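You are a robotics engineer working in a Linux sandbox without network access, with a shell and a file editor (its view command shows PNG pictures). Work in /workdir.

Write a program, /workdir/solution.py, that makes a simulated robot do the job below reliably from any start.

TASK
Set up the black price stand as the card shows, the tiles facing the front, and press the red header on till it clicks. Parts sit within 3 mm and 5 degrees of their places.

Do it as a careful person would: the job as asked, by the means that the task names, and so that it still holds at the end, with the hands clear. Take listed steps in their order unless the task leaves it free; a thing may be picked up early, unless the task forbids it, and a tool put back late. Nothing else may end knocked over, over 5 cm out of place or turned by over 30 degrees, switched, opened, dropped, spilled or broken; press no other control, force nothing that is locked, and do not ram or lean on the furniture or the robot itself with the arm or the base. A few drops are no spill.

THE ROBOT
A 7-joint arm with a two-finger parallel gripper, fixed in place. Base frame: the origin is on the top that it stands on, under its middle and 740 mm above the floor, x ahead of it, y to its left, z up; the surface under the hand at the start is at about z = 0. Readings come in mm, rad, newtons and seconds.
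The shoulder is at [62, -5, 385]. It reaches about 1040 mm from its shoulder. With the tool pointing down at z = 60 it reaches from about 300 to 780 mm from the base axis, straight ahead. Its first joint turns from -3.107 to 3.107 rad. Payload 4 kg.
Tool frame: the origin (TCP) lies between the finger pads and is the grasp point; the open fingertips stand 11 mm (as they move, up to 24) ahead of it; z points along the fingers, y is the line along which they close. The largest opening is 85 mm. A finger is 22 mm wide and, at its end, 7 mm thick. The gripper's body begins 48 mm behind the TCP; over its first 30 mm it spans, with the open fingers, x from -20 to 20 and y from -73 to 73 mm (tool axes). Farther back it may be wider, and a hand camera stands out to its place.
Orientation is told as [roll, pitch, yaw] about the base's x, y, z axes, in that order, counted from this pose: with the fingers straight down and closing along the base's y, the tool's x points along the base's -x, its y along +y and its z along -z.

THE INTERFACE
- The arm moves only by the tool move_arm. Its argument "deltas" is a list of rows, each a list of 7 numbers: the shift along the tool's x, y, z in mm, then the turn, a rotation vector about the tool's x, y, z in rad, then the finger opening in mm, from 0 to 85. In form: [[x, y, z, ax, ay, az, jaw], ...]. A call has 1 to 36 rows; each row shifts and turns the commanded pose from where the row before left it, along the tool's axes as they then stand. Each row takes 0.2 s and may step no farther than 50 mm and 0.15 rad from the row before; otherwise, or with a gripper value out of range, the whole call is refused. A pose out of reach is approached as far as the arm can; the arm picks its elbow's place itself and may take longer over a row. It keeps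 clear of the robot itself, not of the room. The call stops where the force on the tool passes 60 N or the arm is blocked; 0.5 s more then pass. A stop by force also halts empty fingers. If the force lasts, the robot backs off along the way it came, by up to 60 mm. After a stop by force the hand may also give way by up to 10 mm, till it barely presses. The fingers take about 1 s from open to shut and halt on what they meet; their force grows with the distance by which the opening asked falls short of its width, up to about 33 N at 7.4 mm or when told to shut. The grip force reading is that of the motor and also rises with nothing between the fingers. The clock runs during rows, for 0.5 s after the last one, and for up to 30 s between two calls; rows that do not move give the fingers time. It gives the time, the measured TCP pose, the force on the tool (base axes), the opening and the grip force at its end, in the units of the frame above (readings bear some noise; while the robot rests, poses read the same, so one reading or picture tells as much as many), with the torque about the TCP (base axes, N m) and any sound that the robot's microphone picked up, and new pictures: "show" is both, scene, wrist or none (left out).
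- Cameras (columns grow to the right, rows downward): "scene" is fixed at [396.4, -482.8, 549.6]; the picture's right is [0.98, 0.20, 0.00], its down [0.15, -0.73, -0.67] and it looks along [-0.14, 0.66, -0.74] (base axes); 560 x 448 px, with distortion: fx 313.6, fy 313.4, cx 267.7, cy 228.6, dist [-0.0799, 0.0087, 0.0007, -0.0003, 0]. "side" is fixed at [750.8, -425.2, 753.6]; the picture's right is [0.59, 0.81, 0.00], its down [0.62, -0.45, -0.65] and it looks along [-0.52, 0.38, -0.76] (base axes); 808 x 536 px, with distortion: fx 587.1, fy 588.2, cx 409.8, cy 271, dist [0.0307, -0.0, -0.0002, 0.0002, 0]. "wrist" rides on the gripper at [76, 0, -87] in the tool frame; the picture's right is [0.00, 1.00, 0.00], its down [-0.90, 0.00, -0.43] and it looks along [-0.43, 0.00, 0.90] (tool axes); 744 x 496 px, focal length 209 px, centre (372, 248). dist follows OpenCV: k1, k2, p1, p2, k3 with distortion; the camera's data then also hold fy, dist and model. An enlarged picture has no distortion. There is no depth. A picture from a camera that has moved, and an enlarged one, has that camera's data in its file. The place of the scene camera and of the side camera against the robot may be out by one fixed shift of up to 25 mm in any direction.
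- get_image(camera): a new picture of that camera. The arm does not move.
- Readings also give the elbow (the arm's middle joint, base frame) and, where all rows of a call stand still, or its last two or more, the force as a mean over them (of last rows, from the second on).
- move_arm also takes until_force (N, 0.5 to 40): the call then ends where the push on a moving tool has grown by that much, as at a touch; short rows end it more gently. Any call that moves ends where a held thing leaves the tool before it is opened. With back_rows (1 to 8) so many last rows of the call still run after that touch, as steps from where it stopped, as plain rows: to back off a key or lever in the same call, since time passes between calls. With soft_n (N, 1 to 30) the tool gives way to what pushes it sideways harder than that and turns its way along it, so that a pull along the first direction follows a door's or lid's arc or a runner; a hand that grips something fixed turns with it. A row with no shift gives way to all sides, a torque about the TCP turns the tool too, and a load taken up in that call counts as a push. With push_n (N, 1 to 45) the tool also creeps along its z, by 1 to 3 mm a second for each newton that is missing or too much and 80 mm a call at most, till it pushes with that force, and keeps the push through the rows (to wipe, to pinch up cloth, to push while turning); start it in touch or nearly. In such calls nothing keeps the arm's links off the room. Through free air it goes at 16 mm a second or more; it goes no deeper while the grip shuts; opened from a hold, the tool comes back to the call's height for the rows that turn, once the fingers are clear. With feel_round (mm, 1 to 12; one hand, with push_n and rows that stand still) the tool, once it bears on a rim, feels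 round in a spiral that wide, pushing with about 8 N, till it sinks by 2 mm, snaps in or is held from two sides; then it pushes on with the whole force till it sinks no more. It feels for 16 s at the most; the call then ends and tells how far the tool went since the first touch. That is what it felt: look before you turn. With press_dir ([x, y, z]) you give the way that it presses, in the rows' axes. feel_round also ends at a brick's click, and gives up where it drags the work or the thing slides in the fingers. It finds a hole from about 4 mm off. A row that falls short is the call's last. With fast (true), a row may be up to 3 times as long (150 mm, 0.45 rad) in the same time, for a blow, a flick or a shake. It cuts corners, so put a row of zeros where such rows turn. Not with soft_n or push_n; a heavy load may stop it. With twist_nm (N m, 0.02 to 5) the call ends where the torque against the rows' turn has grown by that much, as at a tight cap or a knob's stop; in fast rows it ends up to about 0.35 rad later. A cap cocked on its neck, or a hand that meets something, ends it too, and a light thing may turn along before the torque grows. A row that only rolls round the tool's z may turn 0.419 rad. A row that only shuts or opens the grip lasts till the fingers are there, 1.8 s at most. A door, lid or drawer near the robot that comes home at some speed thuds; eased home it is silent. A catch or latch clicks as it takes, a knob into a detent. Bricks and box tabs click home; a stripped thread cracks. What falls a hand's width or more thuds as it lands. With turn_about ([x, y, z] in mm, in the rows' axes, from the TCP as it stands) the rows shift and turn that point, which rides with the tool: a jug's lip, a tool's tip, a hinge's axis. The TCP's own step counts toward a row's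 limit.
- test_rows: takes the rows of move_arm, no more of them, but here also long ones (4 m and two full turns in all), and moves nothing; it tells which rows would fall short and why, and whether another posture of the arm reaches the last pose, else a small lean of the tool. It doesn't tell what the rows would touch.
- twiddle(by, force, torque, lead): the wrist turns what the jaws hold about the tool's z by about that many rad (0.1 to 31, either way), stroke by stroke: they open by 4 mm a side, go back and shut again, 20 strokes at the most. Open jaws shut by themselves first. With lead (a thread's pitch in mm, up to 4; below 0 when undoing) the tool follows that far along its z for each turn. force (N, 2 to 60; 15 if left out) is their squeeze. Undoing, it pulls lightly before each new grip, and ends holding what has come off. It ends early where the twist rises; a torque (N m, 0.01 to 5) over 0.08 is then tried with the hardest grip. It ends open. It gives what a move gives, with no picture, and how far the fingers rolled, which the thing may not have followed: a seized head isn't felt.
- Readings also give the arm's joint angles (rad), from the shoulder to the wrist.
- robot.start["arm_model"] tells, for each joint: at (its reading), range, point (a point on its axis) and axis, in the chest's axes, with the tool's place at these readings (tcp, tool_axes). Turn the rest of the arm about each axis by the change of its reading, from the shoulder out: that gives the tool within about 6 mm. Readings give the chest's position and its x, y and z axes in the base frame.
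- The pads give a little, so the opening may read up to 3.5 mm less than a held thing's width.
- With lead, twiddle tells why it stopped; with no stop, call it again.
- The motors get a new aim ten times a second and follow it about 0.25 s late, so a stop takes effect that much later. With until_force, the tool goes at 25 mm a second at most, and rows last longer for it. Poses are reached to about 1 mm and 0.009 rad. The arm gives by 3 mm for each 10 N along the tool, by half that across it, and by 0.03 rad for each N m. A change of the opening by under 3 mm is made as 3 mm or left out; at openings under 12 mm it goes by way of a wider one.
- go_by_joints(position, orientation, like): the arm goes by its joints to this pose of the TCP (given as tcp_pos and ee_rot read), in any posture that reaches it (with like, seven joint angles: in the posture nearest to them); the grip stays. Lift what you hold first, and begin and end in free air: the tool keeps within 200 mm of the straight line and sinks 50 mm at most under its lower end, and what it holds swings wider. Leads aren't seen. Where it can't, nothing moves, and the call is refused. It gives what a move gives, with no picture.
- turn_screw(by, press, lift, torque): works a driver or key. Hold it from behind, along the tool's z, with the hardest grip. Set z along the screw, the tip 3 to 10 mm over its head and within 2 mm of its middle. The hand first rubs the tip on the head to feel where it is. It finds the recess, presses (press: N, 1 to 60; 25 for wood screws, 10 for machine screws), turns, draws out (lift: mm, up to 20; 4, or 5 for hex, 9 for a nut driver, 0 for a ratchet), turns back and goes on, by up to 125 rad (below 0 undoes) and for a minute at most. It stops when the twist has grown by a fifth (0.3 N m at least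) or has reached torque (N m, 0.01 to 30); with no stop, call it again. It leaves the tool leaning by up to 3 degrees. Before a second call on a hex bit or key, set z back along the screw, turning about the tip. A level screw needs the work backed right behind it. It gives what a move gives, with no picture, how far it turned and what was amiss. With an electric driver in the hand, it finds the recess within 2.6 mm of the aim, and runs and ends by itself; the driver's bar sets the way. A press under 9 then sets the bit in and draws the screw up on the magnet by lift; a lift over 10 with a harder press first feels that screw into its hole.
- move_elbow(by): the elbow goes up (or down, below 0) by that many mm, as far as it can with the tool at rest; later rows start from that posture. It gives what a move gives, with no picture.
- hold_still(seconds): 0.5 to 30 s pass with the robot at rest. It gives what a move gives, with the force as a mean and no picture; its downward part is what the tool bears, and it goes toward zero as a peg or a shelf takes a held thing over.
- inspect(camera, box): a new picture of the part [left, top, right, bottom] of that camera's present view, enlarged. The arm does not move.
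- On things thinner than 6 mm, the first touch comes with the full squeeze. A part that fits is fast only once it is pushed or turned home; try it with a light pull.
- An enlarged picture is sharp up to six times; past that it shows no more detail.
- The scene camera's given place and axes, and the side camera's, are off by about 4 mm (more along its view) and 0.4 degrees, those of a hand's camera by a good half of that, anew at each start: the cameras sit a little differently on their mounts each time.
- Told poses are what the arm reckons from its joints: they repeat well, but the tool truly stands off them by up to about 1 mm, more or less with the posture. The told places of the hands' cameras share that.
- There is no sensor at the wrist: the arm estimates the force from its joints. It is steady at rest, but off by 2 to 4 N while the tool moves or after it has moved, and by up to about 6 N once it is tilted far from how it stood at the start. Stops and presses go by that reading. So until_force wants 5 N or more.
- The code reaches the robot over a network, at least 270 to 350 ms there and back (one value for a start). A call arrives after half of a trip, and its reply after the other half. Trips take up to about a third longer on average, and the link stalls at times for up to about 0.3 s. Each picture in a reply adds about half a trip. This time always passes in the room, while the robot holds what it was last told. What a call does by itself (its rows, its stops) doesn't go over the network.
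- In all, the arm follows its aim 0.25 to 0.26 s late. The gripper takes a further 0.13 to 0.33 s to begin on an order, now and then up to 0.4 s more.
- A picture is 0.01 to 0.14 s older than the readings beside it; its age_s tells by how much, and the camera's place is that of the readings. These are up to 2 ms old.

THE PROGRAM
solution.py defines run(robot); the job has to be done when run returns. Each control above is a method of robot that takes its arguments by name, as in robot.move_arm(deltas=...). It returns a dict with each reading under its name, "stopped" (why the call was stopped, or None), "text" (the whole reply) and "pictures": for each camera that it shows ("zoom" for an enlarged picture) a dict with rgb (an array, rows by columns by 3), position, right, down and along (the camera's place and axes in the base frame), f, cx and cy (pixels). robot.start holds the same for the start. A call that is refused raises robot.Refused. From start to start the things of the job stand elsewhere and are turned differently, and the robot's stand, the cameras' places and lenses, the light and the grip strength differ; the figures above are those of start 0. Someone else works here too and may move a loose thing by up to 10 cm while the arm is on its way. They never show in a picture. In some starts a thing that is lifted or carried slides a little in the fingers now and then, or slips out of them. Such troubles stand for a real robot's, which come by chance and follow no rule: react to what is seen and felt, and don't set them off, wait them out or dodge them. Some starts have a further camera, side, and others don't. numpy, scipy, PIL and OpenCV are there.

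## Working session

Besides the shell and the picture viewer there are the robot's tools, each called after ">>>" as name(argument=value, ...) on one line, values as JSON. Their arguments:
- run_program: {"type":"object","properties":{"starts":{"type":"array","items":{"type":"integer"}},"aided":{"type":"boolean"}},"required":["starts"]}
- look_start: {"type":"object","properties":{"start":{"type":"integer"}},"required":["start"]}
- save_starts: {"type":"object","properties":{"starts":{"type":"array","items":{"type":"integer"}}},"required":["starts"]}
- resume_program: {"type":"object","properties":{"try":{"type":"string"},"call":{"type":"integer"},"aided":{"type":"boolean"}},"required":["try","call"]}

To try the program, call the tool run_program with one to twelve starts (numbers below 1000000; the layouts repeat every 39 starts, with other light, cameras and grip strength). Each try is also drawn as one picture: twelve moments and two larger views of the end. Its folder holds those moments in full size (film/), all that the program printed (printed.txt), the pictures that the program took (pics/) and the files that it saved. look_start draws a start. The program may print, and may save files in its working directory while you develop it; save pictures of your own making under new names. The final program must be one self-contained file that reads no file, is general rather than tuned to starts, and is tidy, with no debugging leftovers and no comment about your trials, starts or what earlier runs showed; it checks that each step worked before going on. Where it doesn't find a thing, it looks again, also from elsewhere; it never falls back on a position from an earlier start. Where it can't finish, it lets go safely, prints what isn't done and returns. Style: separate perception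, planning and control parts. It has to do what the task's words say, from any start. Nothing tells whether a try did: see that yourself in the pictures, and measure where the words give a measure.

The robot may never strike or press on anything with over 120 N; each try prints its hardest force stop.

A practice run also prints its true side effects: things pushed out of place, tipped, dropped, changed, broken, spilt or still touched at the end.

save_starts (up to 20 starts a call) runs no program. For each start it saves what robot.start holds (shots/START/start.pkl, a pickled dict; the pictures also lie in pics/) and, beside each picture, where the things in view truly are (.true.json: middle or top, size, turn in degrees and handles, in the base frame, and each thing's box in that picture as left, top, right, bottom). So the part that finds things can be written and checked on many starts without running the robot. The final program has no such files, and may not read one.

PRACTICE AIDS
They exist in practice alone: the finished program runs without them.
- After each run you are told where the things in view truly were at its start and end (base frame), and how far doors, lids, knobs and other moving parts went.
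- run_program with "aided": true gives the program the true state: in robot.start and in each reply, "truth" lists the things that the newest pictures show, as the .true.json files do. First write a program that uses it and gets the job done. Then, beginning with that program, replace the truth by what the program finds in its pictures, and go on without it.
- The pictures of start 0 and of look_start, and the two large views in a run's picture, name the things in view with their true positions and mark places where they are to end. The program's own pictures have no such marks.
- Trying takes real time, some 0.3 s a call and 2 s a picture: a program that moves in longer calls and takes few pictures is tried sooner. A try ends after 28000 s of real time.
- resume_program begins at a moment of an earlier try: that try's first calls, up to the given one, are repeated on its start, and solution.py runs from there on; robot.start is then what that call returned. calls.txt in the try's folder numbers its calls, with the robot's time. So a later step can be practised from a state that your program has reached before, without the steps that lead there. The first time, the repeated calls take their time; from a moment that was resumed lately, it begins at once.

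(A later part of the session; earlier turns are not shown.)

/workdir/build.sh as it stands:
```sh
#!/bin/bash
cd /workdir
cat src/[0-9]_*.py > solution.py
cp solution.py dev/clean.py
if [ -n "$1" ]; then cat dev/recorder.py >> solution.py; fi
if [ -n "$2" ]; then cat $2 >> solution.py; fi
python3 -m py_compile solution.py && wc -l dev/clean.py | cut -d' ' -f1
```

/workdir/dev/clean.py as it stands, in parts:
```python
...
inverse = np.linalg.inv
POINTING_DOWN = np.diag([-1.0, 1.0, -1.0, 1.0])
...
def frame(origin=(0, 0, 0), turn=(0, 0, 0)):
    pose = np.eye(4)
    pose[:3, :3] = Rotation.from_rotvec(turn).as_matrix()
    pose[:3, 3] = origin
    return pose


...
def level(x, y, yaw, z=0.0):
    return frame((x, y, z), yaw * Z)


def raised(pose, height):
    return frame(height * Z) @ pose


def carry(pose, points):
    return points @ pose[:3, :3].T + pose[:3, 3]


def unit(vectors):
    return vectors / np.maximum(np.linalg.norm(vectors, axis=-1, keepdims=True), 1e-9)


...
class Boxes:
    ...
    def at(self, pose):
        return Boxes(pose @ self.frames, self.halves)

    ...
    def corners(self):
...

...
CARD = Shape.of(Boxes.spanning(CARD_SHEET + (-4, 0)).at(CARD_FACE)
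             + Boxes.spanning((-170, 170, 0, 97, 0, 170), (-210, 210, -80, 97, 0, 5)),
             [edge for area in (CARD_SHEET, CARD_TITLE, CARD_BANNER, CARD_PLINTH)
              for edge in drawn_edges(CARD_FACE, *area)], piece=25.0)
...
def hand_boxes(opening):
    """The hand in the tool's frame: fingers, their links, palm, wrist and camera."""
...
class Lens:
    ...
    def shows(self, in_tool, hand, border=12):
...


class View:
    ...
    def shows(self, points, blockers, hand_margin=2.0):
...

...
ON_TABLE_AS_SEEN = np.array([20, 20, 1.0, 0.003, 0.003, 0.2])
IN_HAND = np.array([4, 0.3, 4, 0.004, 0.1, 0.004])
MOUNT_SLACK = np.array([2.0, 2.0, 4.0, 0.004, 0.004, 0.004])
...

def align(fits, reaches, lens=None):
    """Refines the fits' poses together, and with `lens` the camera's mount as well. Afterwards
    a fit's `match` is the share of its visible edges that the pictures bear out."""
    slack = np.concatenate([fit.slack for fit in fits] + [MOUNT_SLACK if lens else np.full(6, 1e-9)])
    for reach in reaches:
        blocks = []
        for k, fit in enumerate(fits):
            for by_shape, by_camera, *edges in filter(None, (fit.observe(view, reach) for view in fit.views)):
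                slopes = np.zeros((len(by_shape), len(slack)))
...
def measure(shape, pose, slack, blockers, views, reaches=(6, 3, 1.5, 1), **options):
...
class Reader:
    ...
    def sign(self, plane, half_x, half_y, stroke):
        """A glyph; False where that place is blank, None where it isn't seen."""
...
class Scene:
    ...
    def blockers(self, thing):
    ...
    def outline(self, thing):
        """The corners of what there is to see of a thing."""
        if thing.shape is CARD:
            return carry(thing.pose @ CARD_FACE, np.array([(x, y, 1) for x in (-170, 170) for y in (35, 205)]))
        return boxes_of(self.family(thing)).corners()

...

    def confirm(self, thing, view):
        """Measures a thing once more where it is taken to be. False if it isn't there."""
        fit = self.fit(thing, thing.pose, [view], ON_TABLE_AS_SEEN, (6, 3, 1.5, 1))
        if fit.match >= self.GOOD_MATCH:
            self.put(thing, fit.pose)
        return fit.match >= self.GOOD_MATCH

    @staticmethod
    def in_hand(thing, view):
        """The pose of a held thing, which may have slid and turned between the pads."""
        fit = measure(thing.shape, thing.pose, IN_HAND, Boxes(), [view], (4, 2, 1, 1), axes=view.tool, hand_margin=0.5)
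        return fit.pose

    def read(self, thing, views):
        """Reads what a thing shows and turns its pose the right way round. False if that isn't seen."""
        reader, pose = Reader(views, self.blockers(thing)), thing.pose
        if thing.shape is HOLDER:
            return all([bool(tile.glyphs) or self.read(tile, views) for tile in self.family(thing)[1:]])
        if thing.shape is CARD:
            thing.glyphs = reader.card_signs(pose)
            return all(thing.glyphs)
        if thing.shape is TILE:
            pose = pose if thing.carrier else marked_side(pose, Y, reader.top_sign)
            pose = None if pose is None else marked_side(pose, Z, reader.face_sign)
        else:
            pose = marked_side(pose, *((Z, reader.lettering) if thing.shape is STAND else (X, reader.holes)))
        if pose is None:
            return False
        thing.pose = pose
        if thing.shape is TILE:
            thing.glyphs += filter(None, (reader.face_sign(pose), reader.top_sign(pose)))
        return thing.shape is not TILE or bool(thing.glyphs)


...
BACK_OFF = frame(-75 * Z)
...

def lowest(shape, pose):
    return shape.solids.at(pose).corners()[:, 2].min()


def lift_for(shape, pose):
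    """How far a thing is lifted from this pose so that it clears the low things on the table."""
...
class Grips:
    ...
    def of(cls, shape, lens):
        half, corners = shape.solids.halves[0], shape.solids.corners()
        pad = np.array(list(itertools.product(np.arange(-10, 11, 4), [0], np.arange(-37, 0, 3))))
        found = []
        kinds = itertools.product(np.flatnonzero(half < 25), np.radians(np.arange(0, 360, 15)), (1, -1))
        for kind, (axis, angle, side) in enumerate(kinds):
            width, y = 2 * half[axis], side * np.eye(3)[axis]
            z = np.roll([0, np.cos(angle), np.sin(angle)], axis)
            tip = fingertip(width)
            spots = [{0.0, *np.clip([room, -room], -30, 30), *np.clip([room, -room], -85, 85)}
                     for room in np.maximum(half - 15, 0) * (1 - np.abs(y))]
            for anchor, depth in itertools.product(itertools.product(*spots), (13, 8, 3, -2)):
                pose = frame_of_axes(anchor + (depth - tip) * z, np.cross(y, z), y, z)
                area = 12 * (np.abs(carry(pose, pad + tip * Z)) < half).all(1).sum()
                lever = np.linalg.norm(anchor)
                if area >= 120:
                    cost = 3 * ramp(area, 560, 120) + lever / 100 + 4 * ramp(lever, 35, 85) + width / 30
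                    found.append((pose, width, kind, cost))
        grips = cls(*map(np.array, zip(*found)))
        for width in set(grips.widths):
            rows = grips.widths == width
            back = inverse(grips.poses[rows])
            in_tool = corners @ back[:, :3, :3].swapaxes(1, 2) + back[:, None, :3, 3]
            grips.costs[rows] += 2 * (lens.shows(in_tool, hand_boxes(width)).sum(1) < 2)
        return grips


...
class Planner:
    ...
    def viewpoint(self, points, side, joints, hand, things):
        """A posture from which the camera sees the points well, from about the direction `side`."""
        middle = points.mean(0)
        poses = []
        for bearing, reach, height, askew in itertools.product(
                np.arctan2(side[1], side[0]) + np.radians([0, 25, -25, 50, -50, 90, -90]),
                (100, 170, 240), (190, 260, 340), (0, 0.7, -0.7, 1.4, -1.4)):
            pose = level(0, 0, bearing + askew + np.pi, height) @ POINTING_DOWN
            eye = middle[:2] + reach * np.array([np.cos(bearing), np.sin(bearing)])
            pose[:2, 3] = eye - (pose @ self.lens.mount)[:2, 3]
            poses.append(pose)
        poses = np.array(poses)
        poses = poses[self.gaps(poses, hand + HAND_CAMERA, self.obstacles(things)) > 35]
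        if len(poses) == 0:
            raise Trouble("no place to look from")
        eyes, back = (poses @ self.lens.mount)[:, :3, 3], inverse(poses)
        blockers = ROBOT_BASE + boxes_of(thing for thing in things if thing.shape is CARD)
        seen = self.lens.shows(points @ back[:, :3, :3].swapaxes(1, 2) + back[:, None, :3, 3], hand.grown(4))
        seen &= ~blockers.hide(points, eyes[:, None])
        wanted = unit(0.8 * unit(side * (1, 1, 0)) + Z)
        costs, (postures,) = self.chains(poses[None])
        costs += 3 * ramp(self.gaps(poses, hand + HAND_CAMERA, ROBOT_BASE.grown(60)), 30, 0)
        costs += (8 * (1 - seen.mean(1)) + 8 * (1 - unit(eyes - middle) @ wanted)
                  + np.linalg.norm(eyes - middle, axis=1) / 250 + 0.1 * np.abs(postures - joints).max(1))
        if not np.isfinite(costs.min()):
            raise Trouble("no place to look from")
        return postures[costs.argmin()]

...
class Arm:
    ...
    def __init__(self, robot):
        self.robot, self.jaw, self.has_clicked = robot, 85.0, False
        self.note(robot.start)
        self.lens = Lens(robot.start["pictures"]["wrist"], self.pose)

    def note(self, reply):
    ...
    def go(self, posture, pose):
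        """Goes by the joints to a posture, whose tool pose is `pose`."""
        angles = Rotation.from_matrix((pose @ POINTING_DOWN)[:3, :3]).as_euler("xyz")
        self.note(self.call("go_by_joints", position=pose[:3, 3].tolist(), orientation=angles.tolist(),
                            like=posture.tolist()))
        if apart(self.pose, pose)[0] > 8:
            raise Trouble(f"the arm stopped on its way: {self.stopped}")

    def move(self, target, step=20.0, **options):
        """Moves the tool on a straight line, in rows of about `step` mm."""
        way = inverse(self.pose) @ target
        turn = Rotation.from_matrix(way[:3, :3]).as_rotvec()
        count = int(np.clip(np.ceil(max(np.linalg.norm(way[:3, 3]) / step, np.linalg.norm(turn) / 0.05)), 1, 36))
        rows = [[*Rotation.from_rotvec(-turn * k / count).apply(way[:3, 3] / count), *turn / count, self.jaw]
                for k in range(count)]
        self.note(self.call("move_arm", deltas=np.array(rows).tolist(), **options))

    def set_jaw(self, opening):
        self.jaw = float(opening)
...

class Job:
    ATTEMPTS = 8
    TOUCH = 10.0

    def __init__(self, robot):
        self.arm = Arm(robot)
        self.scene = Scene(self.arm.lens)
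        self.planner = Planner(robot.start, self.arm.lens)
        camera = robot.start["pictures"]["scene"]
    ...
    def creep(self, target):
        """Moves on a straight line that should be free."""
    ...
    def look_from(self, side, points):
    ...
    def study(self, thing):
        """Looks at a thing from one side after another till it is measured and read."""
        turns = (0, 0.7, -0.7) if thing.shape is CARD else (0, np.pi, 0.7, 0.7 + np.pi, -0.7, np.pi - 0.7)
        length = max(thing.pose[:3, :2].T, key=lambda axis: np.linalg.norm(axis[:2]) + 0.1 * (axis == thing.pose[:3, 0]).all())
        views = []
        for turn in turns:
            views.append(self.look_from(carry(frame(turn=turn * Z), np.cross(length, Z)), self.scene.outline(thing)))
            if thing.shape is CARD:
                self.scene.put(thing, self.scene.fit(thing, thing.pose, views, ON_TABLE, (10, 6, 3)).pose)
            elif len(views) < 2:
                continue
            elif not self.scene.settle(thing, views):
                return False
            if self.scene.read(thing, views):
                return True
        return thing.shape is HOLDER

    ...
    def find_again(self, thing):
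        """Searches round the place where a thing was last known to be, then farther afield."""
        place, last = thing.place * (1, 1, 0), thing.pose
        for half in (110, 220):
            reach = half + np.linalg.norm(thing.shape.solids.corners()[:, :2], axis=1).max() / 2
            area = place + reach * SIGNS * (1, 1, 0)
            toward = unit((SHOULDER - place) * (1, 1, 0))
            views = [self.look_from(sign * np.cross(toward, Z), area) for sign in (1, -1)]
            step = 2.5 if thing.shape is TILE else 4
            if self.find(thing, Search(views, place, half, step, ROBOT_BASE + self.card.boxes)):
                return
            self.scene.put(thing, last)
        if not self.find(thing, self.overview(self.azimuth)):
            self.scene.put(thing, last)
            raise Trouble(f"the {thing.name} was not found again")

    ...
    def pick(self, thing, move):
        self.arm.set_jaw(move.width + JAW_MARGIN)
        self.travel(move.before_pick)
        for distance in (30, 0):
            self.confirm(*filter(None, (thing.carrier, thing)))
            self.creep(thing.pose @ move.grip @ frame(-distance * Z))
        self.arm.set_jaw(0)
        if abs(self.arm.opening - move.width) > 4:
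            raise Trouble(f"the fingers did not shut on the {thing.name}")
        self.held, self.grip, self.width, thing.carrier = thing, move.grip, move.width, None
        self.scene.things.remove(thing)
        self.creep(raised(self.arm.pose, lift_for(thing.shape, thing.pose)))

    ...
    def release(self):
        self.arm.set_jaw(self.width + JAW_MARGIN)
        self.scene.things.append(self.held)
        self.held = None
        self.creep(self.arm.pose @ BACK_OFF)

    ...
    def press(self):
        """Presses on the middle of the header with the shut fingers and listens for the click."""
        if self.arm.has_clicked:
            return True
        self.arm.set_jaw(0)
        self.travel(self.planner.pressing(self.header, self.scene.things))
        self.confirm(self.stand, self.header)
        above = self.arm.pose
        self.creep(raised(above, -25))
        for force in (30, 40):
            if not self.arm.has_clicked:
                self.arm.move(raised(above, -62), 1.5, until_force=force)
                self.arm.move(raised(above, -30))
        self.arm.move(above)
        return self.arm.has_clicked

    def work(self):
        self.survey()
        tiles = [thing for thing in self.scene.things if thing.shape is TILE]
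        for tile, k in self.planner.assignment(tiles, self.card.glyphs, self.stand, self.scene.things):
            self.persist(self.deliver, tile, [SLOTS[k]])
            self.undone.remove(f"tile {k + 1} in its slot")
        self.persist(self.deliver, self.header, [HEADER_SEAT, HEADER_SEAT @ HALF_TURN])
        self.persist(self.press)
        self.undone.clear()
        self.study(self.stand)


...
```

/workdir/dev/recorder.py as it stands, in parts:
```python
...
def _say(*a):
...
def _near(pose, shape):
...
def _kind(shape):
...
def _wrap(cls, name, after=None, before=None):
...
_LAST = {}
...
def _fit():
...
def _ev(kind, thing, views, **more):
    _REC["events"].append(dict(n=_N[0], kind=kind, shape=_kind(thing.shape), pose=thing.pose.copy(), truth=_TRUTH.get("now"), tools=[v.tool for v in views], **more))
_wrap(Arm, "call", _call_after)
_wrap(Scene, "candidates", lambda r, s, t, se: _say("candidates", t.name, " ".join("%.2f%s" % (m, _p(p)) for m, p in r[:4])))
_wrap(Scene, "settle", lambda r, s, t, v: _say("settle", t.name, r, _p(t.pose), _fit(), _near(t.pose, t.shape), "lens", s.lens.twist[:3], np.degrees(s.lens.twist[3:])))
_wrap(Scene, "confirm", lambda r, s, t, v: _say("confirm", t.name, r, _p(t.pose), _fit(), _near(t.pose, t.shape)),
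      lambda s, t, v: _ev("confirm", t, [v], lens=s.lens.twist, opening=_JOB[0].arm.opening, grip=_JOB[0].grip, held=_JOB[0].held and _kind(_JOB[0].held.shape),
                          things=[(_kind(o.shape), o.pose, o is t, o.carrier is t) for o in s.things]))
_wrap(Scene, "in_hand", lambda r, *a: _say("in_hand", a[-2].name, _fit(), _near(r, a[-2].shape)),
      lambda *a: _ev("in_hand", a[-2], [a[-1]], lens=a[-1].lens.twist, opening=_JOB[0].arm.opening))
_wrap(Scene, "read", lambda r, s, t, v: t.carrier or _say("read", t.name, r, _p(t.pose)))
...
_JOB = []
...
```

View /workdir/tmp/m.png

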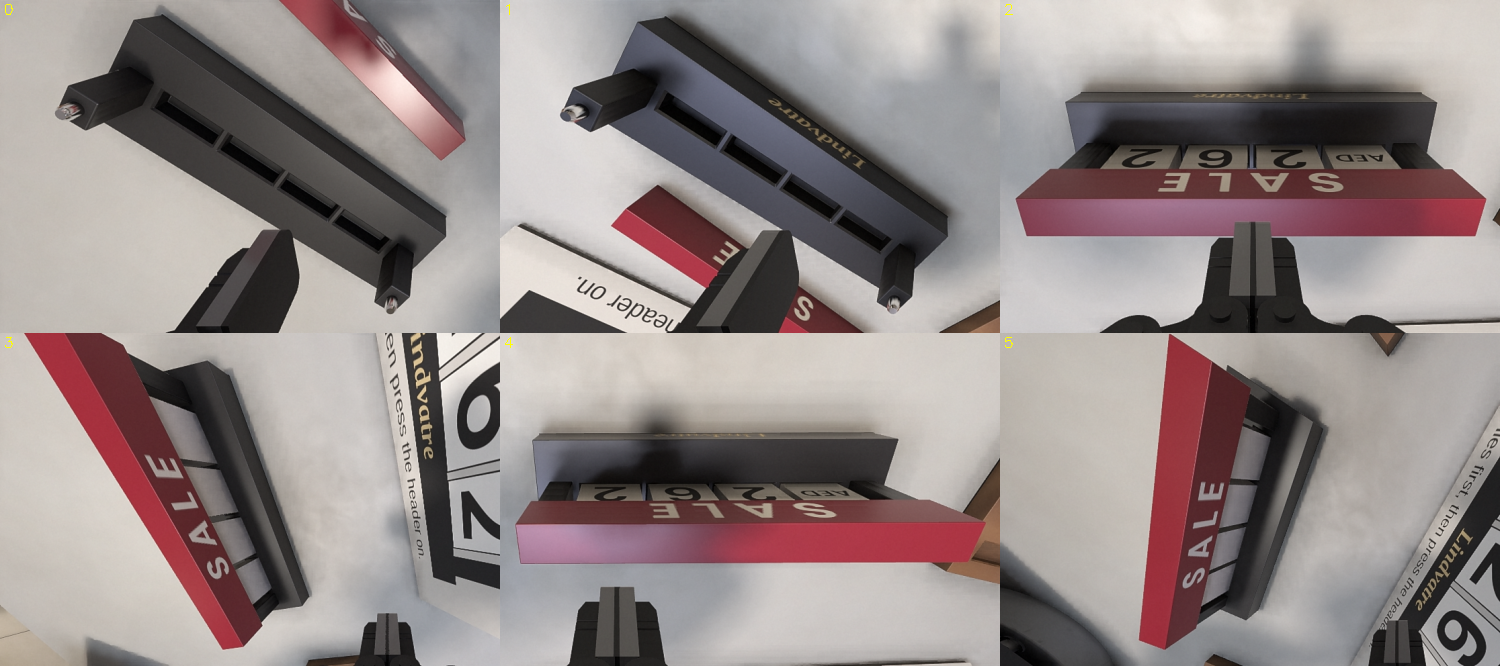

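```bash
cd /workdir && python3 - <<'EOF'
p='src/4_control.py'; s=open(p).read()
s=s.replace('''        self.note(robot.start)
''','''        self.note(robot.start)
        self.aim = self.pose
''')
s=s.replace('''                            like=posture.tolist()))
''','''                            like=posture.tolist()))
        self.aim = self.pose if self.stopped else pose
''')
s=s.replace("way = inverse(self.pose) @ target","way = inverse(self.aim) @ target")
s=s.replace('''deltas=np.array(rows).tolist(), **options))
''','''deltas=np.array(rows).tolist(), **options))
        self.aim = self.pose if self.stopped else target
''')
open(p,'w').write(s)

p='src/3_planning.py'; s=open(p).read()
s=s.replace("lens.shows(in_tool, hand_boxes(width)).sum(1) < 2","lens.shows(in_tool, hand_boxes(width), 35).sum(1) < 2")
s=s.replace('''        for bearing, reach, height, askew in itertools.product(
                np.arctan2(side[1], side[0]) + np.radians([0, 25, -25, 50, -50, 90, -90]),
                (100, 170, 240), (190, 260, 340), (0, 0.7, -0.7, 1.4, -1.4)):
            pose = level(0, 0, bearing + askew + np.pi, height) @ POINTING_DOWN
''','''        for bearing, reach, height, (askew, lean) in itertools.product(
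                np.arctan2(side[1], side[0]) + np.radians([0, 25, -25, 50, -50, 90, -90]), (100, 170, 240),
                (190, 260, 340), ((0, 0), (0.7, 0), (-0.7, 0), (1.4, 0), (-1.4, 0), (0, 0.4))):
            pose = level(0, 0, bearing + askew + np.pi, height) @ POINTING_DOWN @ frame(turn=-lean * Y)
''')
s=s.replace("wanted = unit(0.8 * unit(side * (1, 1, 0)) + Z)","wanted = unit(side + Z)")
s=s.replace('''        """A posture from which the camera sees the points well, from about the direction `side`."""''','''        """A posture from which the camera sees the points well, from about the direction `side` + up."""''')
open(p,'w').write(s)

p='src/2_perception.py'; s=open(p).read()
s=s.replace('''        fit = self.fit(thing, thing.pose, [view], ON_TABLE_AS_SEEN, (6, 3, 1.5, 1))
''','''        pose = thing.pose if thing.carrier else levelled(thing.shape, thing.pose)
        fit = self.fit(thing, pose, [view], ON_TABLE_AS_SEEN, (6, 3, 1.5, 1))
''')
i=s.index('    @staticmethod\n    def in_hand'); j=s.index('    def read(self, thing, views)')
s=s[:i]+'''    def in_hand(self, thing, view):
        """The pose of a held thing, which may have slid and turned between the pads."""
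        options = dict(blockers=self.blockers(thing), views=[view], axes=view.tool, hand_margin=0.5)
        still = measure(thing.shape, thing.pose, IN_HAND / 10, reaches=(1, 1), **options)
        slid = measure(thing.shape, thing.pose, IN_HAND, reaches=(8, 4, 2, 1, 1), **options)
        return thing.pose if still.match > 0.99 else slid.pose

'''+s[j:]
s=s.replace("IN_HAND = np.array([4, 0.3, 4, 0.004, 0.1, 0.004])","IN_HAND = np.array([4, 0.5, 6, 0.004, 0.1, 0.004])")
s=s.replace('''def align(fits''','''def levelled(shape, pose):
    """The nearest pose at which the shape stands squarely on the table."""
    up = pose[:3, np.abs(pose[2, :3]).argmax()]
    pose = frame(pose[:3, 3], np.cross(up * np.sign(up[2]), Z)) @ frame(-pose[:3, 3]) @ pose
    return raised(pose, -lowest(shape, pose))


def align(fits''')
open(p,'w').write(s)

p='src/3_planning.py'; s=open(p).read()
s=s.replace('''def lowest(shape, pose):
    return shape.solids.at(pose).corners()[:, 2].min()


''','')
open(p,'w').write(s)
p='src/1_geometry.py'; s=open(p).read()
s+='''

def lowest(shape, pose):
    return shape.solids.at(pose).corners()[:, 2].min()
'''
open(p,'w').write(s)

p='src/5_job.py'; s=open(p).read()
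i=s.index("        turns = (0, 0.7, -0.7) if"); j=s.index("            if thing.shape is CARD:\n                self.scene.put")
s=s[:i]+'''        turns = (0, 0.5, -0.5) if thing.shape is CARD else (0, np.pi, 0.4, 0.4 + np.pi, -1.2, np.pi - 1.2)
        length = thing.pose[:3, int(abs(thing.pose[2, 0]) > 0.7)]
        views = []
        for turn in turns:
            side = carry(frame(turn=turn * Z), np.cross(length, Z)) * (0.9 if len(views) < 2 else 1.4)
            views.append(self.look_from(side, self.scene.outline(thing)))
'''+s[j:]
s=s.replace("sign * np.cross(toward, Z), area)","0.4 * sign * np.cross(toward, Z), area)")
s=s.replace('''        self.held, self.grip, self.width, thing.carrier = thing, move.grip, move.width, None
''','''        self.held, self.width, thing.carrier = thing, move.width, None
        self.grip = between_pads(inverse(thing.pose) @ self.arm.pose, move.grip)
''')
s=s.replace('''        self.undone.clear()
        self.study(self.stand)
''','''        self.undone.clear()
''')
s=s.replace('''class Job:''','''def between_pads(found, planned):
    """The grip as found, once the pads have squared the thing up and brought it to their middle."""
    slip = inverse(planned) @ found
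    return planned @ frame(slip[:3, 3] * (1, 0, 1), Rotation.from_matrix(slip[:3, :3]).as_rotvec() * Y)


class Job:''')
s=s.replace("self.creep(raised(self.arm.pose, lift_for","self.creep(raised(self.arm.aim, lift_for").replace("self.creep(self.arm.pose @ BACK_OFF)","self.creep(self.arm.aim @ BACK_OFF)").replace("above = self.arm.pose","above = self.arm.aim")
open(p,'w').write(s)

p='dev/recorder.py'; s=open(p).read()
s=s.replace('''_wrap(Arm, "call", _call_after)''','''_wrap(Arm, "call", _call_after)
def _aimed(r, a, *x, **k):
    t = x[1] if len(x) > 1 and np.ndim(x[1]) == 2 else x[0]
    _say("        off", (a.pose - t)[:3, 3], np.degrees(Rotation.from_matrix(a.pose[:3, :3] @ t[:3, :3].T).as_rotvec()))
_wrap(Arm, "go", _aimed); _wrap(Arm, "move", _aimed)''')
s=s.replace('''lambda *a: _ev("in_hand", a[-2], [a[-1]], lens=a[-1].lens.twist, opening=_JOB[0].arm.opening))''','''lambda s, t, v: _ev("in_hand", t, [v], lens=s.lens.twist, opening=_JOB[0].arm.opening, things=[(_kind(o.shape), o.pose, False, False) for o in s.things]))''')
s=s.replace('''_say("in_hand", a[-2].name, _fit(), _near(r, a[-2].shape))''','''_say("in_hand", a[-2].name, "still" if r is a[-2].pose else "SLID", _fit(), "prior", _near(a[-2].pose, a[-2].shape), "fit", _near(_LAST["fit"].pose, a[-2].shape))''')
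open(p,'w').write(s)
EOF
./build.sh dev; python3 -c "
import sys; sys.path.insert(0,'dev')
from clean import *
p=level(0,0,np.pi,190)@POINTING_DOWN@frame(turn=-0.4*Y); print(p.round(2), carry(p,np.array([76,0,-87.])))"
```

```text
1504
[[  0.92  -0.    -0.39   0.  ]
 [ -0.    -1.     0.     0.  ]
 [ -0.39   0.    -0.92 190.  ]
 [  0.     0.     0.     1.  ]] [ 1.03880031e+02 -1.27216348e-14  2.40536512e+02]
```

>>> run_program(starts=[0,2,3,4,5,6,7,8,9,10,11,12], aided=true)

```text
start 0: the program ran to its end; ended at 330 s after 136 calls; force stops 0; side effects: none; picture: runs/014_start0/film.png
truly, at the start (base frame, mm): price stand middle [275.0, -142.0, 42.0], turned -163.0 degrees; currency tile middle [516.0, -305.0, 39.0], turned -164.0 degrees; number two tile middle [563.0, -209.0, 39.0], turned -164.0 degrees; number six tile middle [33.0, -176.0, 39.0], turned -158.0 degrees; number two tile middle [-4.0, -277.0, 39.0], turned -158.0 degrees; sale header middle [257.0, -313.0, 18.0], turned -178.0 degrees; number nine tile middle [494.0, -228.0, 39.0], turned -164.0 degrees; number three tile middle [585.0, -286.0, 39.0], turned -164.0 degrees; tile holder middle [539.0, -257.0, 9.0], turned -164.0 degrees
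truly, at the end (base frame, mm): price stand middle [275.0, -142.0, 42.0], turned -163.0 degrees; currency tile middle [342.0, -122.0, 43.0], turned -163.0 degrees; number two tile middle [210.0, -162.0, 43.0], turned -163.0 degrees; number six tile middle [254.0, -149.0, 43.0], turned -163.0 degrees; number two tile middle [297.0, -135.0, 43.0], turned -163.0 degrees; sale header middle [275.0, -142.0, 92.0], turned -163.0 degrees; number nine tile middle [494.0, -228.0, 39.0], turned -164.0 degrees; number nine tile middle [62.0, -250.0, 39.0], turned -158.0 degrees; price change card middle [300.0, -449.0, 133.0], turned -180.0 degrees; tile holder middle [14.0, -226.0, 9.0], turned -158.0 degrees; tile holder middle [539.0, -257.0, 9.0], turned -164.0 degrees; number four tile middle [-34.0, -202.0, 39.0], turned -158.0 degrees; number three tile middle [585.0, -286.0, 39.0], turned -164.0 degrees
The price stand is set up as the card shows, and the header has clicked on.
calls 136 cpu 29

start 2: the program ran to its end; ended at 1464 s after 429 calls; force stops 0; side effects: none; picture: runs/014_start2/film.png
truly, at the start (base frame, mm): price stand middle [425.0, -189.0, 42.0], turned -164.0 degrees; currency tile middle [616.0, -197.0, 39.0], turned 152.0 degrees; number two tile middle [717.0, -160.0, 39.0], turned 152.0 degrees; number six tile middle [194.0, -203.0, 39.0], turned 169.0 degrees; number two tile middle [108.0, -268.0, 39.0], turned 169.0 degrees; sale header middle [415.0, -329.0, 11.0], turned 166.0 degrees; number nine tile middle [653.0, -126.0, 39.0], turned 152.0 degrees
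truly, at the end (base frame, mm): price stand middle [425.0, -189.0, 42.0], turned -164.0 degrees; currency tile middle [616.0, -197.0, 39.0], turned 152.0 degrees; number two tile middle [717.0, -160.0, 39.0], turned 152.0 degrees; number six tile middle [193.0, -203.0, 39.0], turned 169.0 degrees; number two tile middle [108.0, -268.0, 39.0], turned 169.0 degrees; sale header middle [415.0, -329.0, 11.0], turned 166.0 degrees; price change card middle [395.0, -493.0, 133.0], turned 178.0 degrees; number three tile middle [679.0, -231.0, 39.0], turned 152.0 degrees; tile holder middle [666.0, -178.0, 9.0], turned 152.0 degrees; number nine tile middle [653.0, -126.0, 39.0], turned 152.0 degrees; number nine tile middle [179.0, -281.0, 39.0], turned 169.0 degrees
Trying again: the tile slipped out of the fingers.
Trying again: the tile was not found again.
Trying again: the tile was not found again.
Trying again: the tile was not found again.
Trying again: the tile was not found again.
Trying again: the tile was not found again.
Trying again: the tile was not found again.
Trying again: the tile was not found again.
Stopped, as a step kept failing. Not done: tile 1 in its slot, tile 2 in its slot, tile 3 in its slot, tile 4 in its slot, header pressed on.
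calls 429 cpu 136

start 3: the program ran to its end; ended at 337 s after 139 calls; force stops 0; side effects: none; picture: runs/014_start3/film.png
truly, at the start (base frame, mm): price stand middle [291.0, -268.0, 42.0], turned -159.0 degrees; currency tile middle [520.0, -331.0, 39.0], turned -145.0 degrees; number two tile middle [533.0, -224.0, 39.0], turned -145.0 degrees; number six tile middle [97.0, -159.0, 39.0], turned 173.0 degrees; number two tile middle [16.0, -229.0, 39.0], turned 173.0 degrees; sale header middle [250.0, -380.0, 18.0], turned 180.0 degrees; number nine tile middle [474.0, -266.0, 39.0], turned -145.0 degrees; number three tile middle [579.0, -289.0, 39.0], turned -145.0 degrees; tile holder middle [526.0, -277.0, 9.0], turned -145.0 degrees; price change card middle [298.0, -527.0, 133.0], turned 173.0 degrees
truly, at the end (base frame, mm): price stand middle [291.0, -268.0, 42.0], turned -159.0 degrees; currency tile middle [355.0, -244.0, 43.0], turned -159.0 degrees; number two tile middle [312.0, -260.0, 43.0], turned -159.0 degrees; number six tile middle [269.0, -276.0, 43.0], turned -159.0 degrees; number two tile middle [226.0, -293.0, 43.0], turned -159.0 degrees; sale header middle [291.0, -268.0, 92.0], turned 21.0 degrees; number nine tile middle [474.0, -266.0, 39.0], turned -145.0 degrees; number nine tile middle [87.0, -238.0, 39.0], turned 173.0 degrees; price change card middle [298.0, -527.0, 133.0], turned 173.0 degrees; tile holder middle [526.0, -277.0, 9.0], turned -145.0 degrees; tile holder middle [56.0, -194.0, 9.0], turned 173.0 degrees; number three tile middle [579.0, -289.0, 39.0], turned -145.0 degrees; number four tile middle [26.0, -150.0, 39.0], turned 173.0 degrees
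The price stand is set up as the card shows, and the header has clicked on.
calls 139 cpu 30

start 4: the program ran to its end; ended at 105 s after 25 calls; force stops 0; side effects: none; picture: runs/014_start4/film.png
truly, at the start (base frame, mm): price stand middle [521.0, 121.0, 42.0], turned -146.0 degrees; currency tile middle [741.0, 231.0, 39.0], turned -106.0 degrees; number two tile middle [685.0, 323.0, 39.0], turned -106.0 degrees; number six tile middle [292.0, -36.0, 39.0], turned -116.0 degrees; number two tile middle [333.0, -135.0, 39.0], turned -116.0 degrees; sale header middle [589.0, 54.0, 18.0], turned -132.0 degrees
truly, at the end (base frame, mm): price stand middle [521.0, 121.0, 42.0], turned -146.0 degrees; currency tile middle [741.0, 231.0, 39.0], turned -106.0 degrees; number two tile middle [685.0, 323.0, 39.0], turned -106.0 degrees; number six tile middle [292.0, -36.0, 39.0], turned -116.0 degrees; number two tile middle [333.0, -135.0, 39.0], turned -116.0 degrees; sale header middle [589.0, 54.0, 18.0], turned -132.0 degrees; price change card middle [705.0, -42.0, 133.0], turned -131.0 degrees; number nine tile middle [664.0, 254.0, 39.0], turned -106.0 degrees; number nine tile middle [364.0, -70.0, 39.0], turned -116.0 degrees; tile holder middle [713.0, 277.0, 9.0], turned -106.0 degrees; number three tile middle [761.0, 300.0, 39.0], turned -106.0 degrees; tile holder middle [312.0, -86.0, 9.0], turned -116.0 degrees; number four tile middle [261.0, -101.0, 39.0], turned -116.0 degrees
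Stopped, as not every sign of the card is on a tile. Not done: tile 1 in its slot, tile 2 in its slot, tile 3 in its slot, tile 4 in its slot, header pressed on.
calls 25 cpu 21

start 5: the program ran to its end; ended at 117 s after 32 calls; force stops 0; side effects: none; picture: runs/014_start5/film.png
truly, at the start (base frame, mm): price stand middle [346.0, 76.0, 42.0], turned -39.0 degrees; currency tile middle [188.0, 348.0, 39.0], turned -17.0 degrees; number two tile middle [95.0, 293.0, 39.0], turned -17.0 degrees; number six tile middle [410.0, -174.0, 39.0], turned -41.0 degrees; number two tile middle [516.0, -162.0, 39.0], turned -41.0 degrees; sale header middle [374.0, 173.0, 18.0], turned -48.0 degrees; price change card middle [529.0, 233.0, 133.0], turned -39.0 degrees; number nine tile middle [164.0, 272.0, 39.0], turned -17.0 degrees
truly, at the end (base frame, mm): price stand middle [346.0, 76.0, 42.0], turned -39.0 degrees; currency tile middle [188.0, 348.0, 39.0], turned -17.0 degrees; number two tile middle [95.0, 293.0, 39.0], turned -17.0 degrees; number six tile middle [410.0, -174.0, 39.0], turned -41.0 degrees; number two tile middle [516.0, -162.0, 39.0], turned -41.0 degrees; sale header middle [374.0, 173.0, 18.0], turned -48.0 degrees; price change card middle [529.0, 233.0, 133.0], turned -39.0 degrees; number nine tile middle [463.0, -114.0, 39.0], turned -41.0 degrees; tile holder middle [463.0, -168.0, 9.0], turned -41.0 degrees; number nine tile middle [164.0, 272.0, 39.0], turned -17.0 degrees; number four tile middle [464.0, -222.0, 39.0], turned -41.0 degrees
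Stopped, as go_by_joints was refused: it found no way there; nothing moved. Not done: tile 1 in its slot, tile 2 in its slot, tile 3 in its slot, tile 4 in its slot, header pressed on.
calls 31 cpu 17

start 6: the program ran to its end; ended at 97 s after 26 calls; force stops 0; side effects: none; picture: runs/014_start6/film.png
truly, at the start (base frame, mm): price stand middle [483.0, 124.0, 42.0], turned -118.0 degrees; currency tile middle [665.0, 323.0, 39.0], turned -135.0 degrees; number two tile middle [659.0, 431.0, 39.0], turned -135.0 degrees; number six tile middle [333.0, -45.0, 39.0], turned -152.0 degrees; number two tile middle [307.0, -149.0, 39.0], turned -152.0 degrees; sale header middle [569.0, 23.0, 18.0], turned -132.0 degrees; price change card middle [744.0, -6.0, 133.0], turned -136.0 degrees; number nine tile middle [370.0, -115.0, 39.0], turned -152.0 degrees; tile holder middle [320.0, -97.0, 9.0], turned -152.0 degrees; number four tile middle [269.0, -78.0, 39.0], turned -152.0 degrees
truly, at the end (base frame, mm): price stand middle [483.0, 124.0, 42.0], turned -118.0 degrees; currency tile middle [665.0, 323.0, 39.0], turned -135.0 degrees; number two tile middle [659.0, 431.0, 39.0], turned -135.0 degrees; number six tile middle [333.0, -45.0, 39.0], turned -152.0 degrees; number two tile middle [307.0, -149.0, 39.0], turned -152.0 degrees; sale header middle [569.0, 23.0, 18.0], turned -132.0 degrees; price change card middle [744.0, -6.0, 133.0], turned -136.0 degrees; number three tile middle [716.0, 374.0, 39.0], turned -135.0 degrees; number nine tile middle [608.0, 380.0, 39.0], turned -135.0 degrees; tile holder middle [662.0, 377.0, 9.0], turned -135.0 degrees; number nine tile middle [370.0, -115.0, 39.0], turned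 -152.0 degrees
Stopped, as not every sign of the card is on a tile. Not done: tile 1 in its slot, tile 2 in its slot, tile 3 in its slot, tile 4 in its slot, header pressed on.
calls 26 cpu 21

start 7: the program ran to its end; ended at 446 s after 199 calls; force stops 0; side effects: price tile two left is still touched; picture: runs/014_start7/film.png
truly, at the start (base frame, mm): price stand middle [565.0, -175.0, 42.0], turned 147.0 degrees; currency tile middle [650.0, -396.0, 39.0], turned 135.0 degrees; number two tile middle [758.0, -392.0, 39.0], turned 135.0 degrees; number six tile middle [491.0, 57.0, 39.0], turned 145.0 degrees; number two tile middle [386.0, 32.0, 39.0], turned 145.0 degrees; sale header middle [455.0, -266.0, 18.0], turned 137.0 degrees; price change card middle [397.0, -401.0, 133.0], turned 134.0 degrees
truly, at the end (base frame, mm): price stand middle [563.0, -174.0, 42.0], turned 147.0 degrees; currency tile middle [620.0, -212.0, 43.0], turned 147.0 degrees; number two tile middle [580.0, -185.0, 111.0], turned 146.0 degrees; number six tile middle [543.0, -161.0, 43.0], turned 146.0 degrees; number two tile middle [505.0, -136.0, 43.0], turned 147.0 degrees; sale header middle [455.0, -266.0, 18.0], turned 137.0 degrees; number nine tile middle [445.0, -9.0, 39.0], turned 145.0 degrees; number nine tile middle [707.0, -340.0, 39.0], turned 135.0 degrees; price change card middle [397.0, -401.0, 133.0], turned 134.0 degrees; tile holder middle [438.0, 45.0, 9.0], turned 145.0 degrees; tile holder middle [704.0, -394.0, 9.0], turned 135.0 degrees; number three tile middle [701.0, -448.0, 39.0], turned 135.0 degrees; number four tile middle [431.0, 98.0, 39.0], turned 145.0 degrees
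Trying again: the arm stopped on its way: the held thing left the tool; the commanded pose is now the measured one.
Trying again: the tile did not go down into its place.
Trying again: the tile did not go down into its place.
Trying again: the tile did not go down into its place.
Trying again: the tile did not go down into its place.
Trying again: the tile did not go down into its place.
Trying again: the tile did not go down into its place.
Stopped, as a step kept failing. Not done: tile 2 in its slot, header pressed on.
calls 199 cpu 41

start 8: the program ran to its end; ended at 314 s after 137 calls; force stops 0; side effects: none; picture: runs/014_start8/film.png
truly, at the start (base frame, mm): price stand middle [467.0, 319.0, 42.0], turned -139.0 degrees; currency tile middle [734.0, 151.0, 39.0], turned -172.0 degrees; number two tile middle [794.0, 241.0, 39.0], turned -172.0 degrees; number six tile middle [287.0, 360.0, 39.0], turned 177.0 degrees; number two tile middle [210.0, 284.0, 39.0], turned 177.0 degrees; sale header middle [401.0, 166.0, 18.0], turned -171.0 degrees; price change card middle [446.0, 13.0, 133.0], turned 178.0 degrees; number nine tile middle [282.0, 280.0, 39.0], turned 177.0 degrees; number nine tile middle [723.0, 231.0, 39.0], turned -172.0 degrees; number three tile middle [805.0, 162.0, 39.0], turned -172.0 degrees; tile holder middle [764.0, 196.0, 9.0], turned -172.0 degrees
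truly, at the end (base frame, mm): price stand middle [467.0, 319.0, 42.0], turned -139.0 degrees; currency tile middle [518.0, 365.0, 43.0], turned -139.0 degrees; number two tile middle [484.0, 334.0, 43.0], turned -139.0 degrees; number six tile middle [449.0, 304.0, 43.0], turned -139.0 degrees; number two tile middle [415.0, 274.0, 43.0], turned -139.0 degrees; sale header middle [467.0, 319.0, 92.0], turned -139.0 degrees; number nine tile middle [282.0, 280.0, 39.0], turned 177.0 degrees; tile holder middle [249.0, 322.0, 9.0], turned 177.0 degrees; number four tile middle [215.0, 364.0, 39.0], turned 177.0 degrees; number nine tile middle [723.0, 231.0, 39.0], turned -172.0 degrees; price change card middle [446.0, 13.0, 133.0], turned 178.0 degrees; tile holder middle [764.0, 196.0, 9.0], turned -172.0 degrees; number three tile middle [805.0, 162.0, 39.0], turned -172.0 degrees
The price stand is set up as the card shows, and the header has clicked on.
calls 137 cpu 29

start 9: the program ran to its end; ended at 410 s after 158 calls; force stops 0; side effects: none; picture: runs/014_start9/film.png
truly, at the start (base frame, mm): price stand middle [543.0, -156.0, 42.0], turned 122.0 degrees; currency tile middle [692.0, -279.0, 39.0], turned 113.0 degrees; number two tile middle [794.0, -314.0, 39.0], turned 113.0 degrees; number six tile middle [448.0, 77.0, 39.0], turned 108.0 degrees; number two tile middle [349.0, 121.0, 39.0], turned 108.0 degrees; sale header middle [383.0, -146.0, 11.0], turned 137.0 degrees; number nine tile middle [372.0, 53.0, 39.0], turned 108.0 degrees; number four tile middle [425.0, 146.0, 39.0], turned 108.0 degrees; tile holder middle [398.0, 99.0, 9.0], turned 108.0 degrees; number nine tile middle [766.0, -248.0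, 39.0], turned 113.0 degrees
truly, at the end (base frame, mm): price stand middle [543.0, -156.0, 42.0], turned 122.0 degrees; currency tile middle [692.0, -279.0, 39.0], turned 114.0 degrees; number two tile middle [794.0, -314.0, 39.0], turned 113.0 degrees; number six tile middle [530.0, -136.0, 43.0], turned 123.0 degrees; number two tile middle [506.0, -98.0, 43.0], turned 122.0 degrees; sale header middle [383.0, -146.0, 11.0], turned 137.0 degrees; white arch ornament middle [-165.0, 490.0, 192.0], turned 135.0 degrees; coral bead box middle [-251.0, 463.0, 214.0], turned 135.0 degrees; beige turnip plush middle [-239.0, 550.0, 17.0], turned 135.0 degrees
Trying again: the tile slipped out of the fingers.
Trying again: go_by_joints was refused: it found no way there; nothing moved.
Trying again: go_by_joints was refused: it found no way there; nothing moved.
Trying again: go_by_joints was refused: it found no way there; nothing moved.
Trying again: go_by_joints was refused: it found no way there; nothing moved.
Trying again: go_by_joints was refused: it found no way there; nothing moved.
Trying again: go_by_joints was refused: it found no way there; nothing moved.
Trying again: go_by_joints was refused: it found no way there; nothing moved.
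Stopped, as a step kept failing. Not done: tile 1 in its slot, tile 2 in its slot, header pressed on.
calls 137 cpu 45

start 10: the program ran to its end; ended at 373 s after 148 calls; force stops 0; side effects: none; picture: runs/014_start10/film.png
truly, at the start (base frame, mm): price stand middle [463.0, 111.0, 42.0], turned 40.0 degrees; currency tile middle [319.0, -67.0, 39.0], turned 76.0 degrees; number two tile middle [380.0, -156.0, 39.0], turned 76.0 degrees; number six tile middle [638.0, 208.0, 39.0], turned 35.0 degrees; number two tile middle [650.0, 315.0, 39.0], turned 35.0 degrees; sale header middle [431.0, 210.0, 18.0], turned 47.0 degrees; number nine tile middle [397.0, -86.0, 39.0], turned 76.0 degrees; number three tile middle [302.0, -137.0, 39.0], turned 76.0 degrees; tile holder middle [349.0, -111.0, 9.0], turned 76.0 degrees
truly, at the end (base frame, mm): price stand middle [463.0, 111.0, 42.0], turned 40.0 degrees; currency tile middle [410.0, 67.0, 43.0], turned 40.0 degrees; number two tile middle [445.0, 97.0, 43.0], turned 40.0 degrees; number six tile middle [481.0, 126.0, 43.0], turned 40.0 degrees; number two tile middle [516.0, 156.0, 43.0], turned 40.0 degrees; sale header middle [463.0, 111.0, 92.0], turned 40.0 degrees; number nine tile middle [591.0, 273.0, 39.0], turned 35.0 degrees; number nine tile middle [397.0, -86.0, 39.0], turned 76.0 degrees; price change card middle [267.0, 276.0, 133.0], turned 47.0 degrees; tile holder middle [644.0, 261.0, 9.0], turned 35.0 degrees; tile holder middle [349.0, -111.0, 9.0], turned 76.0 degrees; number four tile middle [697.0, 250.0, 39.0], turned 35.0 degrees; number three tile middle [302.0, -137.0, 39.0], turned 76.0 degrees
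The price stand is set up as the card shows, and the header has clicked on.
calls 148 cpu 34

start 11: the program ran to its end; ended at 331 s after 141 calls; force stops 0; side effects: none; picture: runs/014_start11/film.png
truly, at the start (base frame, mm): price stand middle [268.0, -155.0, 42.0], turned -173.0 degrees; currency tile middle [579.0, -185.0, 39.0], turned -141.0 degrees; number two tile middle [585.0, -77.0, 39.0], turned -141.0 degrees; number six tile middle [65.0, -175.0, 39.0], turned -172.0 degrees; number two tile middle [5.0, -264.0, 39.0], turned -172.0 degrees; sale header middle [272.0, -245.0, 18.0], turned -176.0 degrees; price change card middle [210.0, -433.0, 133.0], turned 172.0 degrees; number nine tile middle [529.0, -122.0, 39.0], turned -141.0 degrees; number three tile middle [635.0, -139.0, 39.0], turned -141.0 degrees; tile holder middle [582.0, -131.0, 9.0], turned -141.0 degrees
truly, at the end (base frame, mm): price stand middle [268.0, -155.0, 42.0], turned -173.0 degrees; currency tile middle [336.0, -147.0, 43.0], turned -174.0 degrees; number two tile middle [200.0, -163.0, 43.0], turned -173.0 degrees; number six tile middle [245.0, -157.0, 43.0], turned -173.0 degrees; number two tile middle [290.0, -152.0, 43.0], turned -173.0 degrees; sale header middle [268.0, -155.0, 92.0], turned -173.0 degrees; number nine tile middle [77.0, -254.0, 39.0], turned -172.0 degrees; price change card middle [210.0, -433.0, 133.0], turned 172.0 degrees; tile holder middle [35.0, -220.0, 9.0], turned -172.0 degrees; number nine tile middle [529.0, -122.0, 39.0], turned -141.0 degrees; number four tile middle [-6.0, -185.0, 39.0], turned -172.0 degrees; tile holder middle [582.0, -131.0, 9.0], turned -141.0 degrees; number three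 tile middle [635.0, -139.0, 39.0], turned -141.0 degrees
The price stand is set up as the card shows, and the header has clicked on.
calls 141 cpu 30

start 12: the program ran to its end; ended at 762 s after 243 calls; force stops 0; side effects: price header is still touched; picture: runs/014_start12/film.png
truly, at the start (base frame, mm): price stand middle [403.0, -255.0, 42.0], turned -2.0 degrees; currency tile middle [619.0, -434.0, 39.0], turned -175.0 degrees; number two tile middle [683.0, -348.0, 39.0], turned -175.0 degrees; number six tile middle [107.0, -215.0, 39.0], turned 158.0 degrees; number two tile middle [10.0, -263.0, 39.0], turned 158.0 degrees; sale header middle [334.0, -372.0, 11.0], turned 7.0 degrees
truly, at the end (base frame, mm): price stand middle [403.0, -255.0, 42.0], turned -2.0 degrees; currency tile middle [334.0, -253.0, 43.0], turned -1.0 degrees; number two tile middle [380.0, -254.0, 43.0], turned -1.0 degrees; number six tile middle [426.0, -256.0, 43.0], turned -1.0 degrees; number two tile middle [472.0, -256.0, 43.0], turned -1.0 degrees; sale header middle [59.0, -754.0, 241.0], turned 50.0 degrees; price change card middle [330.0, -552.0, 133.0], turned 177.0 degrees
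Trying again: the tile did not go down into its place.
Trying again: the stand is not where it was.
Trying again: no place to look from.
Trying again: no place to look from.
Trying again: no place to look from.
Trying again: no place to look from.
Trying again: no place to look from.
Trying again: no place to look from.
Stopped, as a step kept failing. Not done: header pressed on.
calls 243 cpu 83
```

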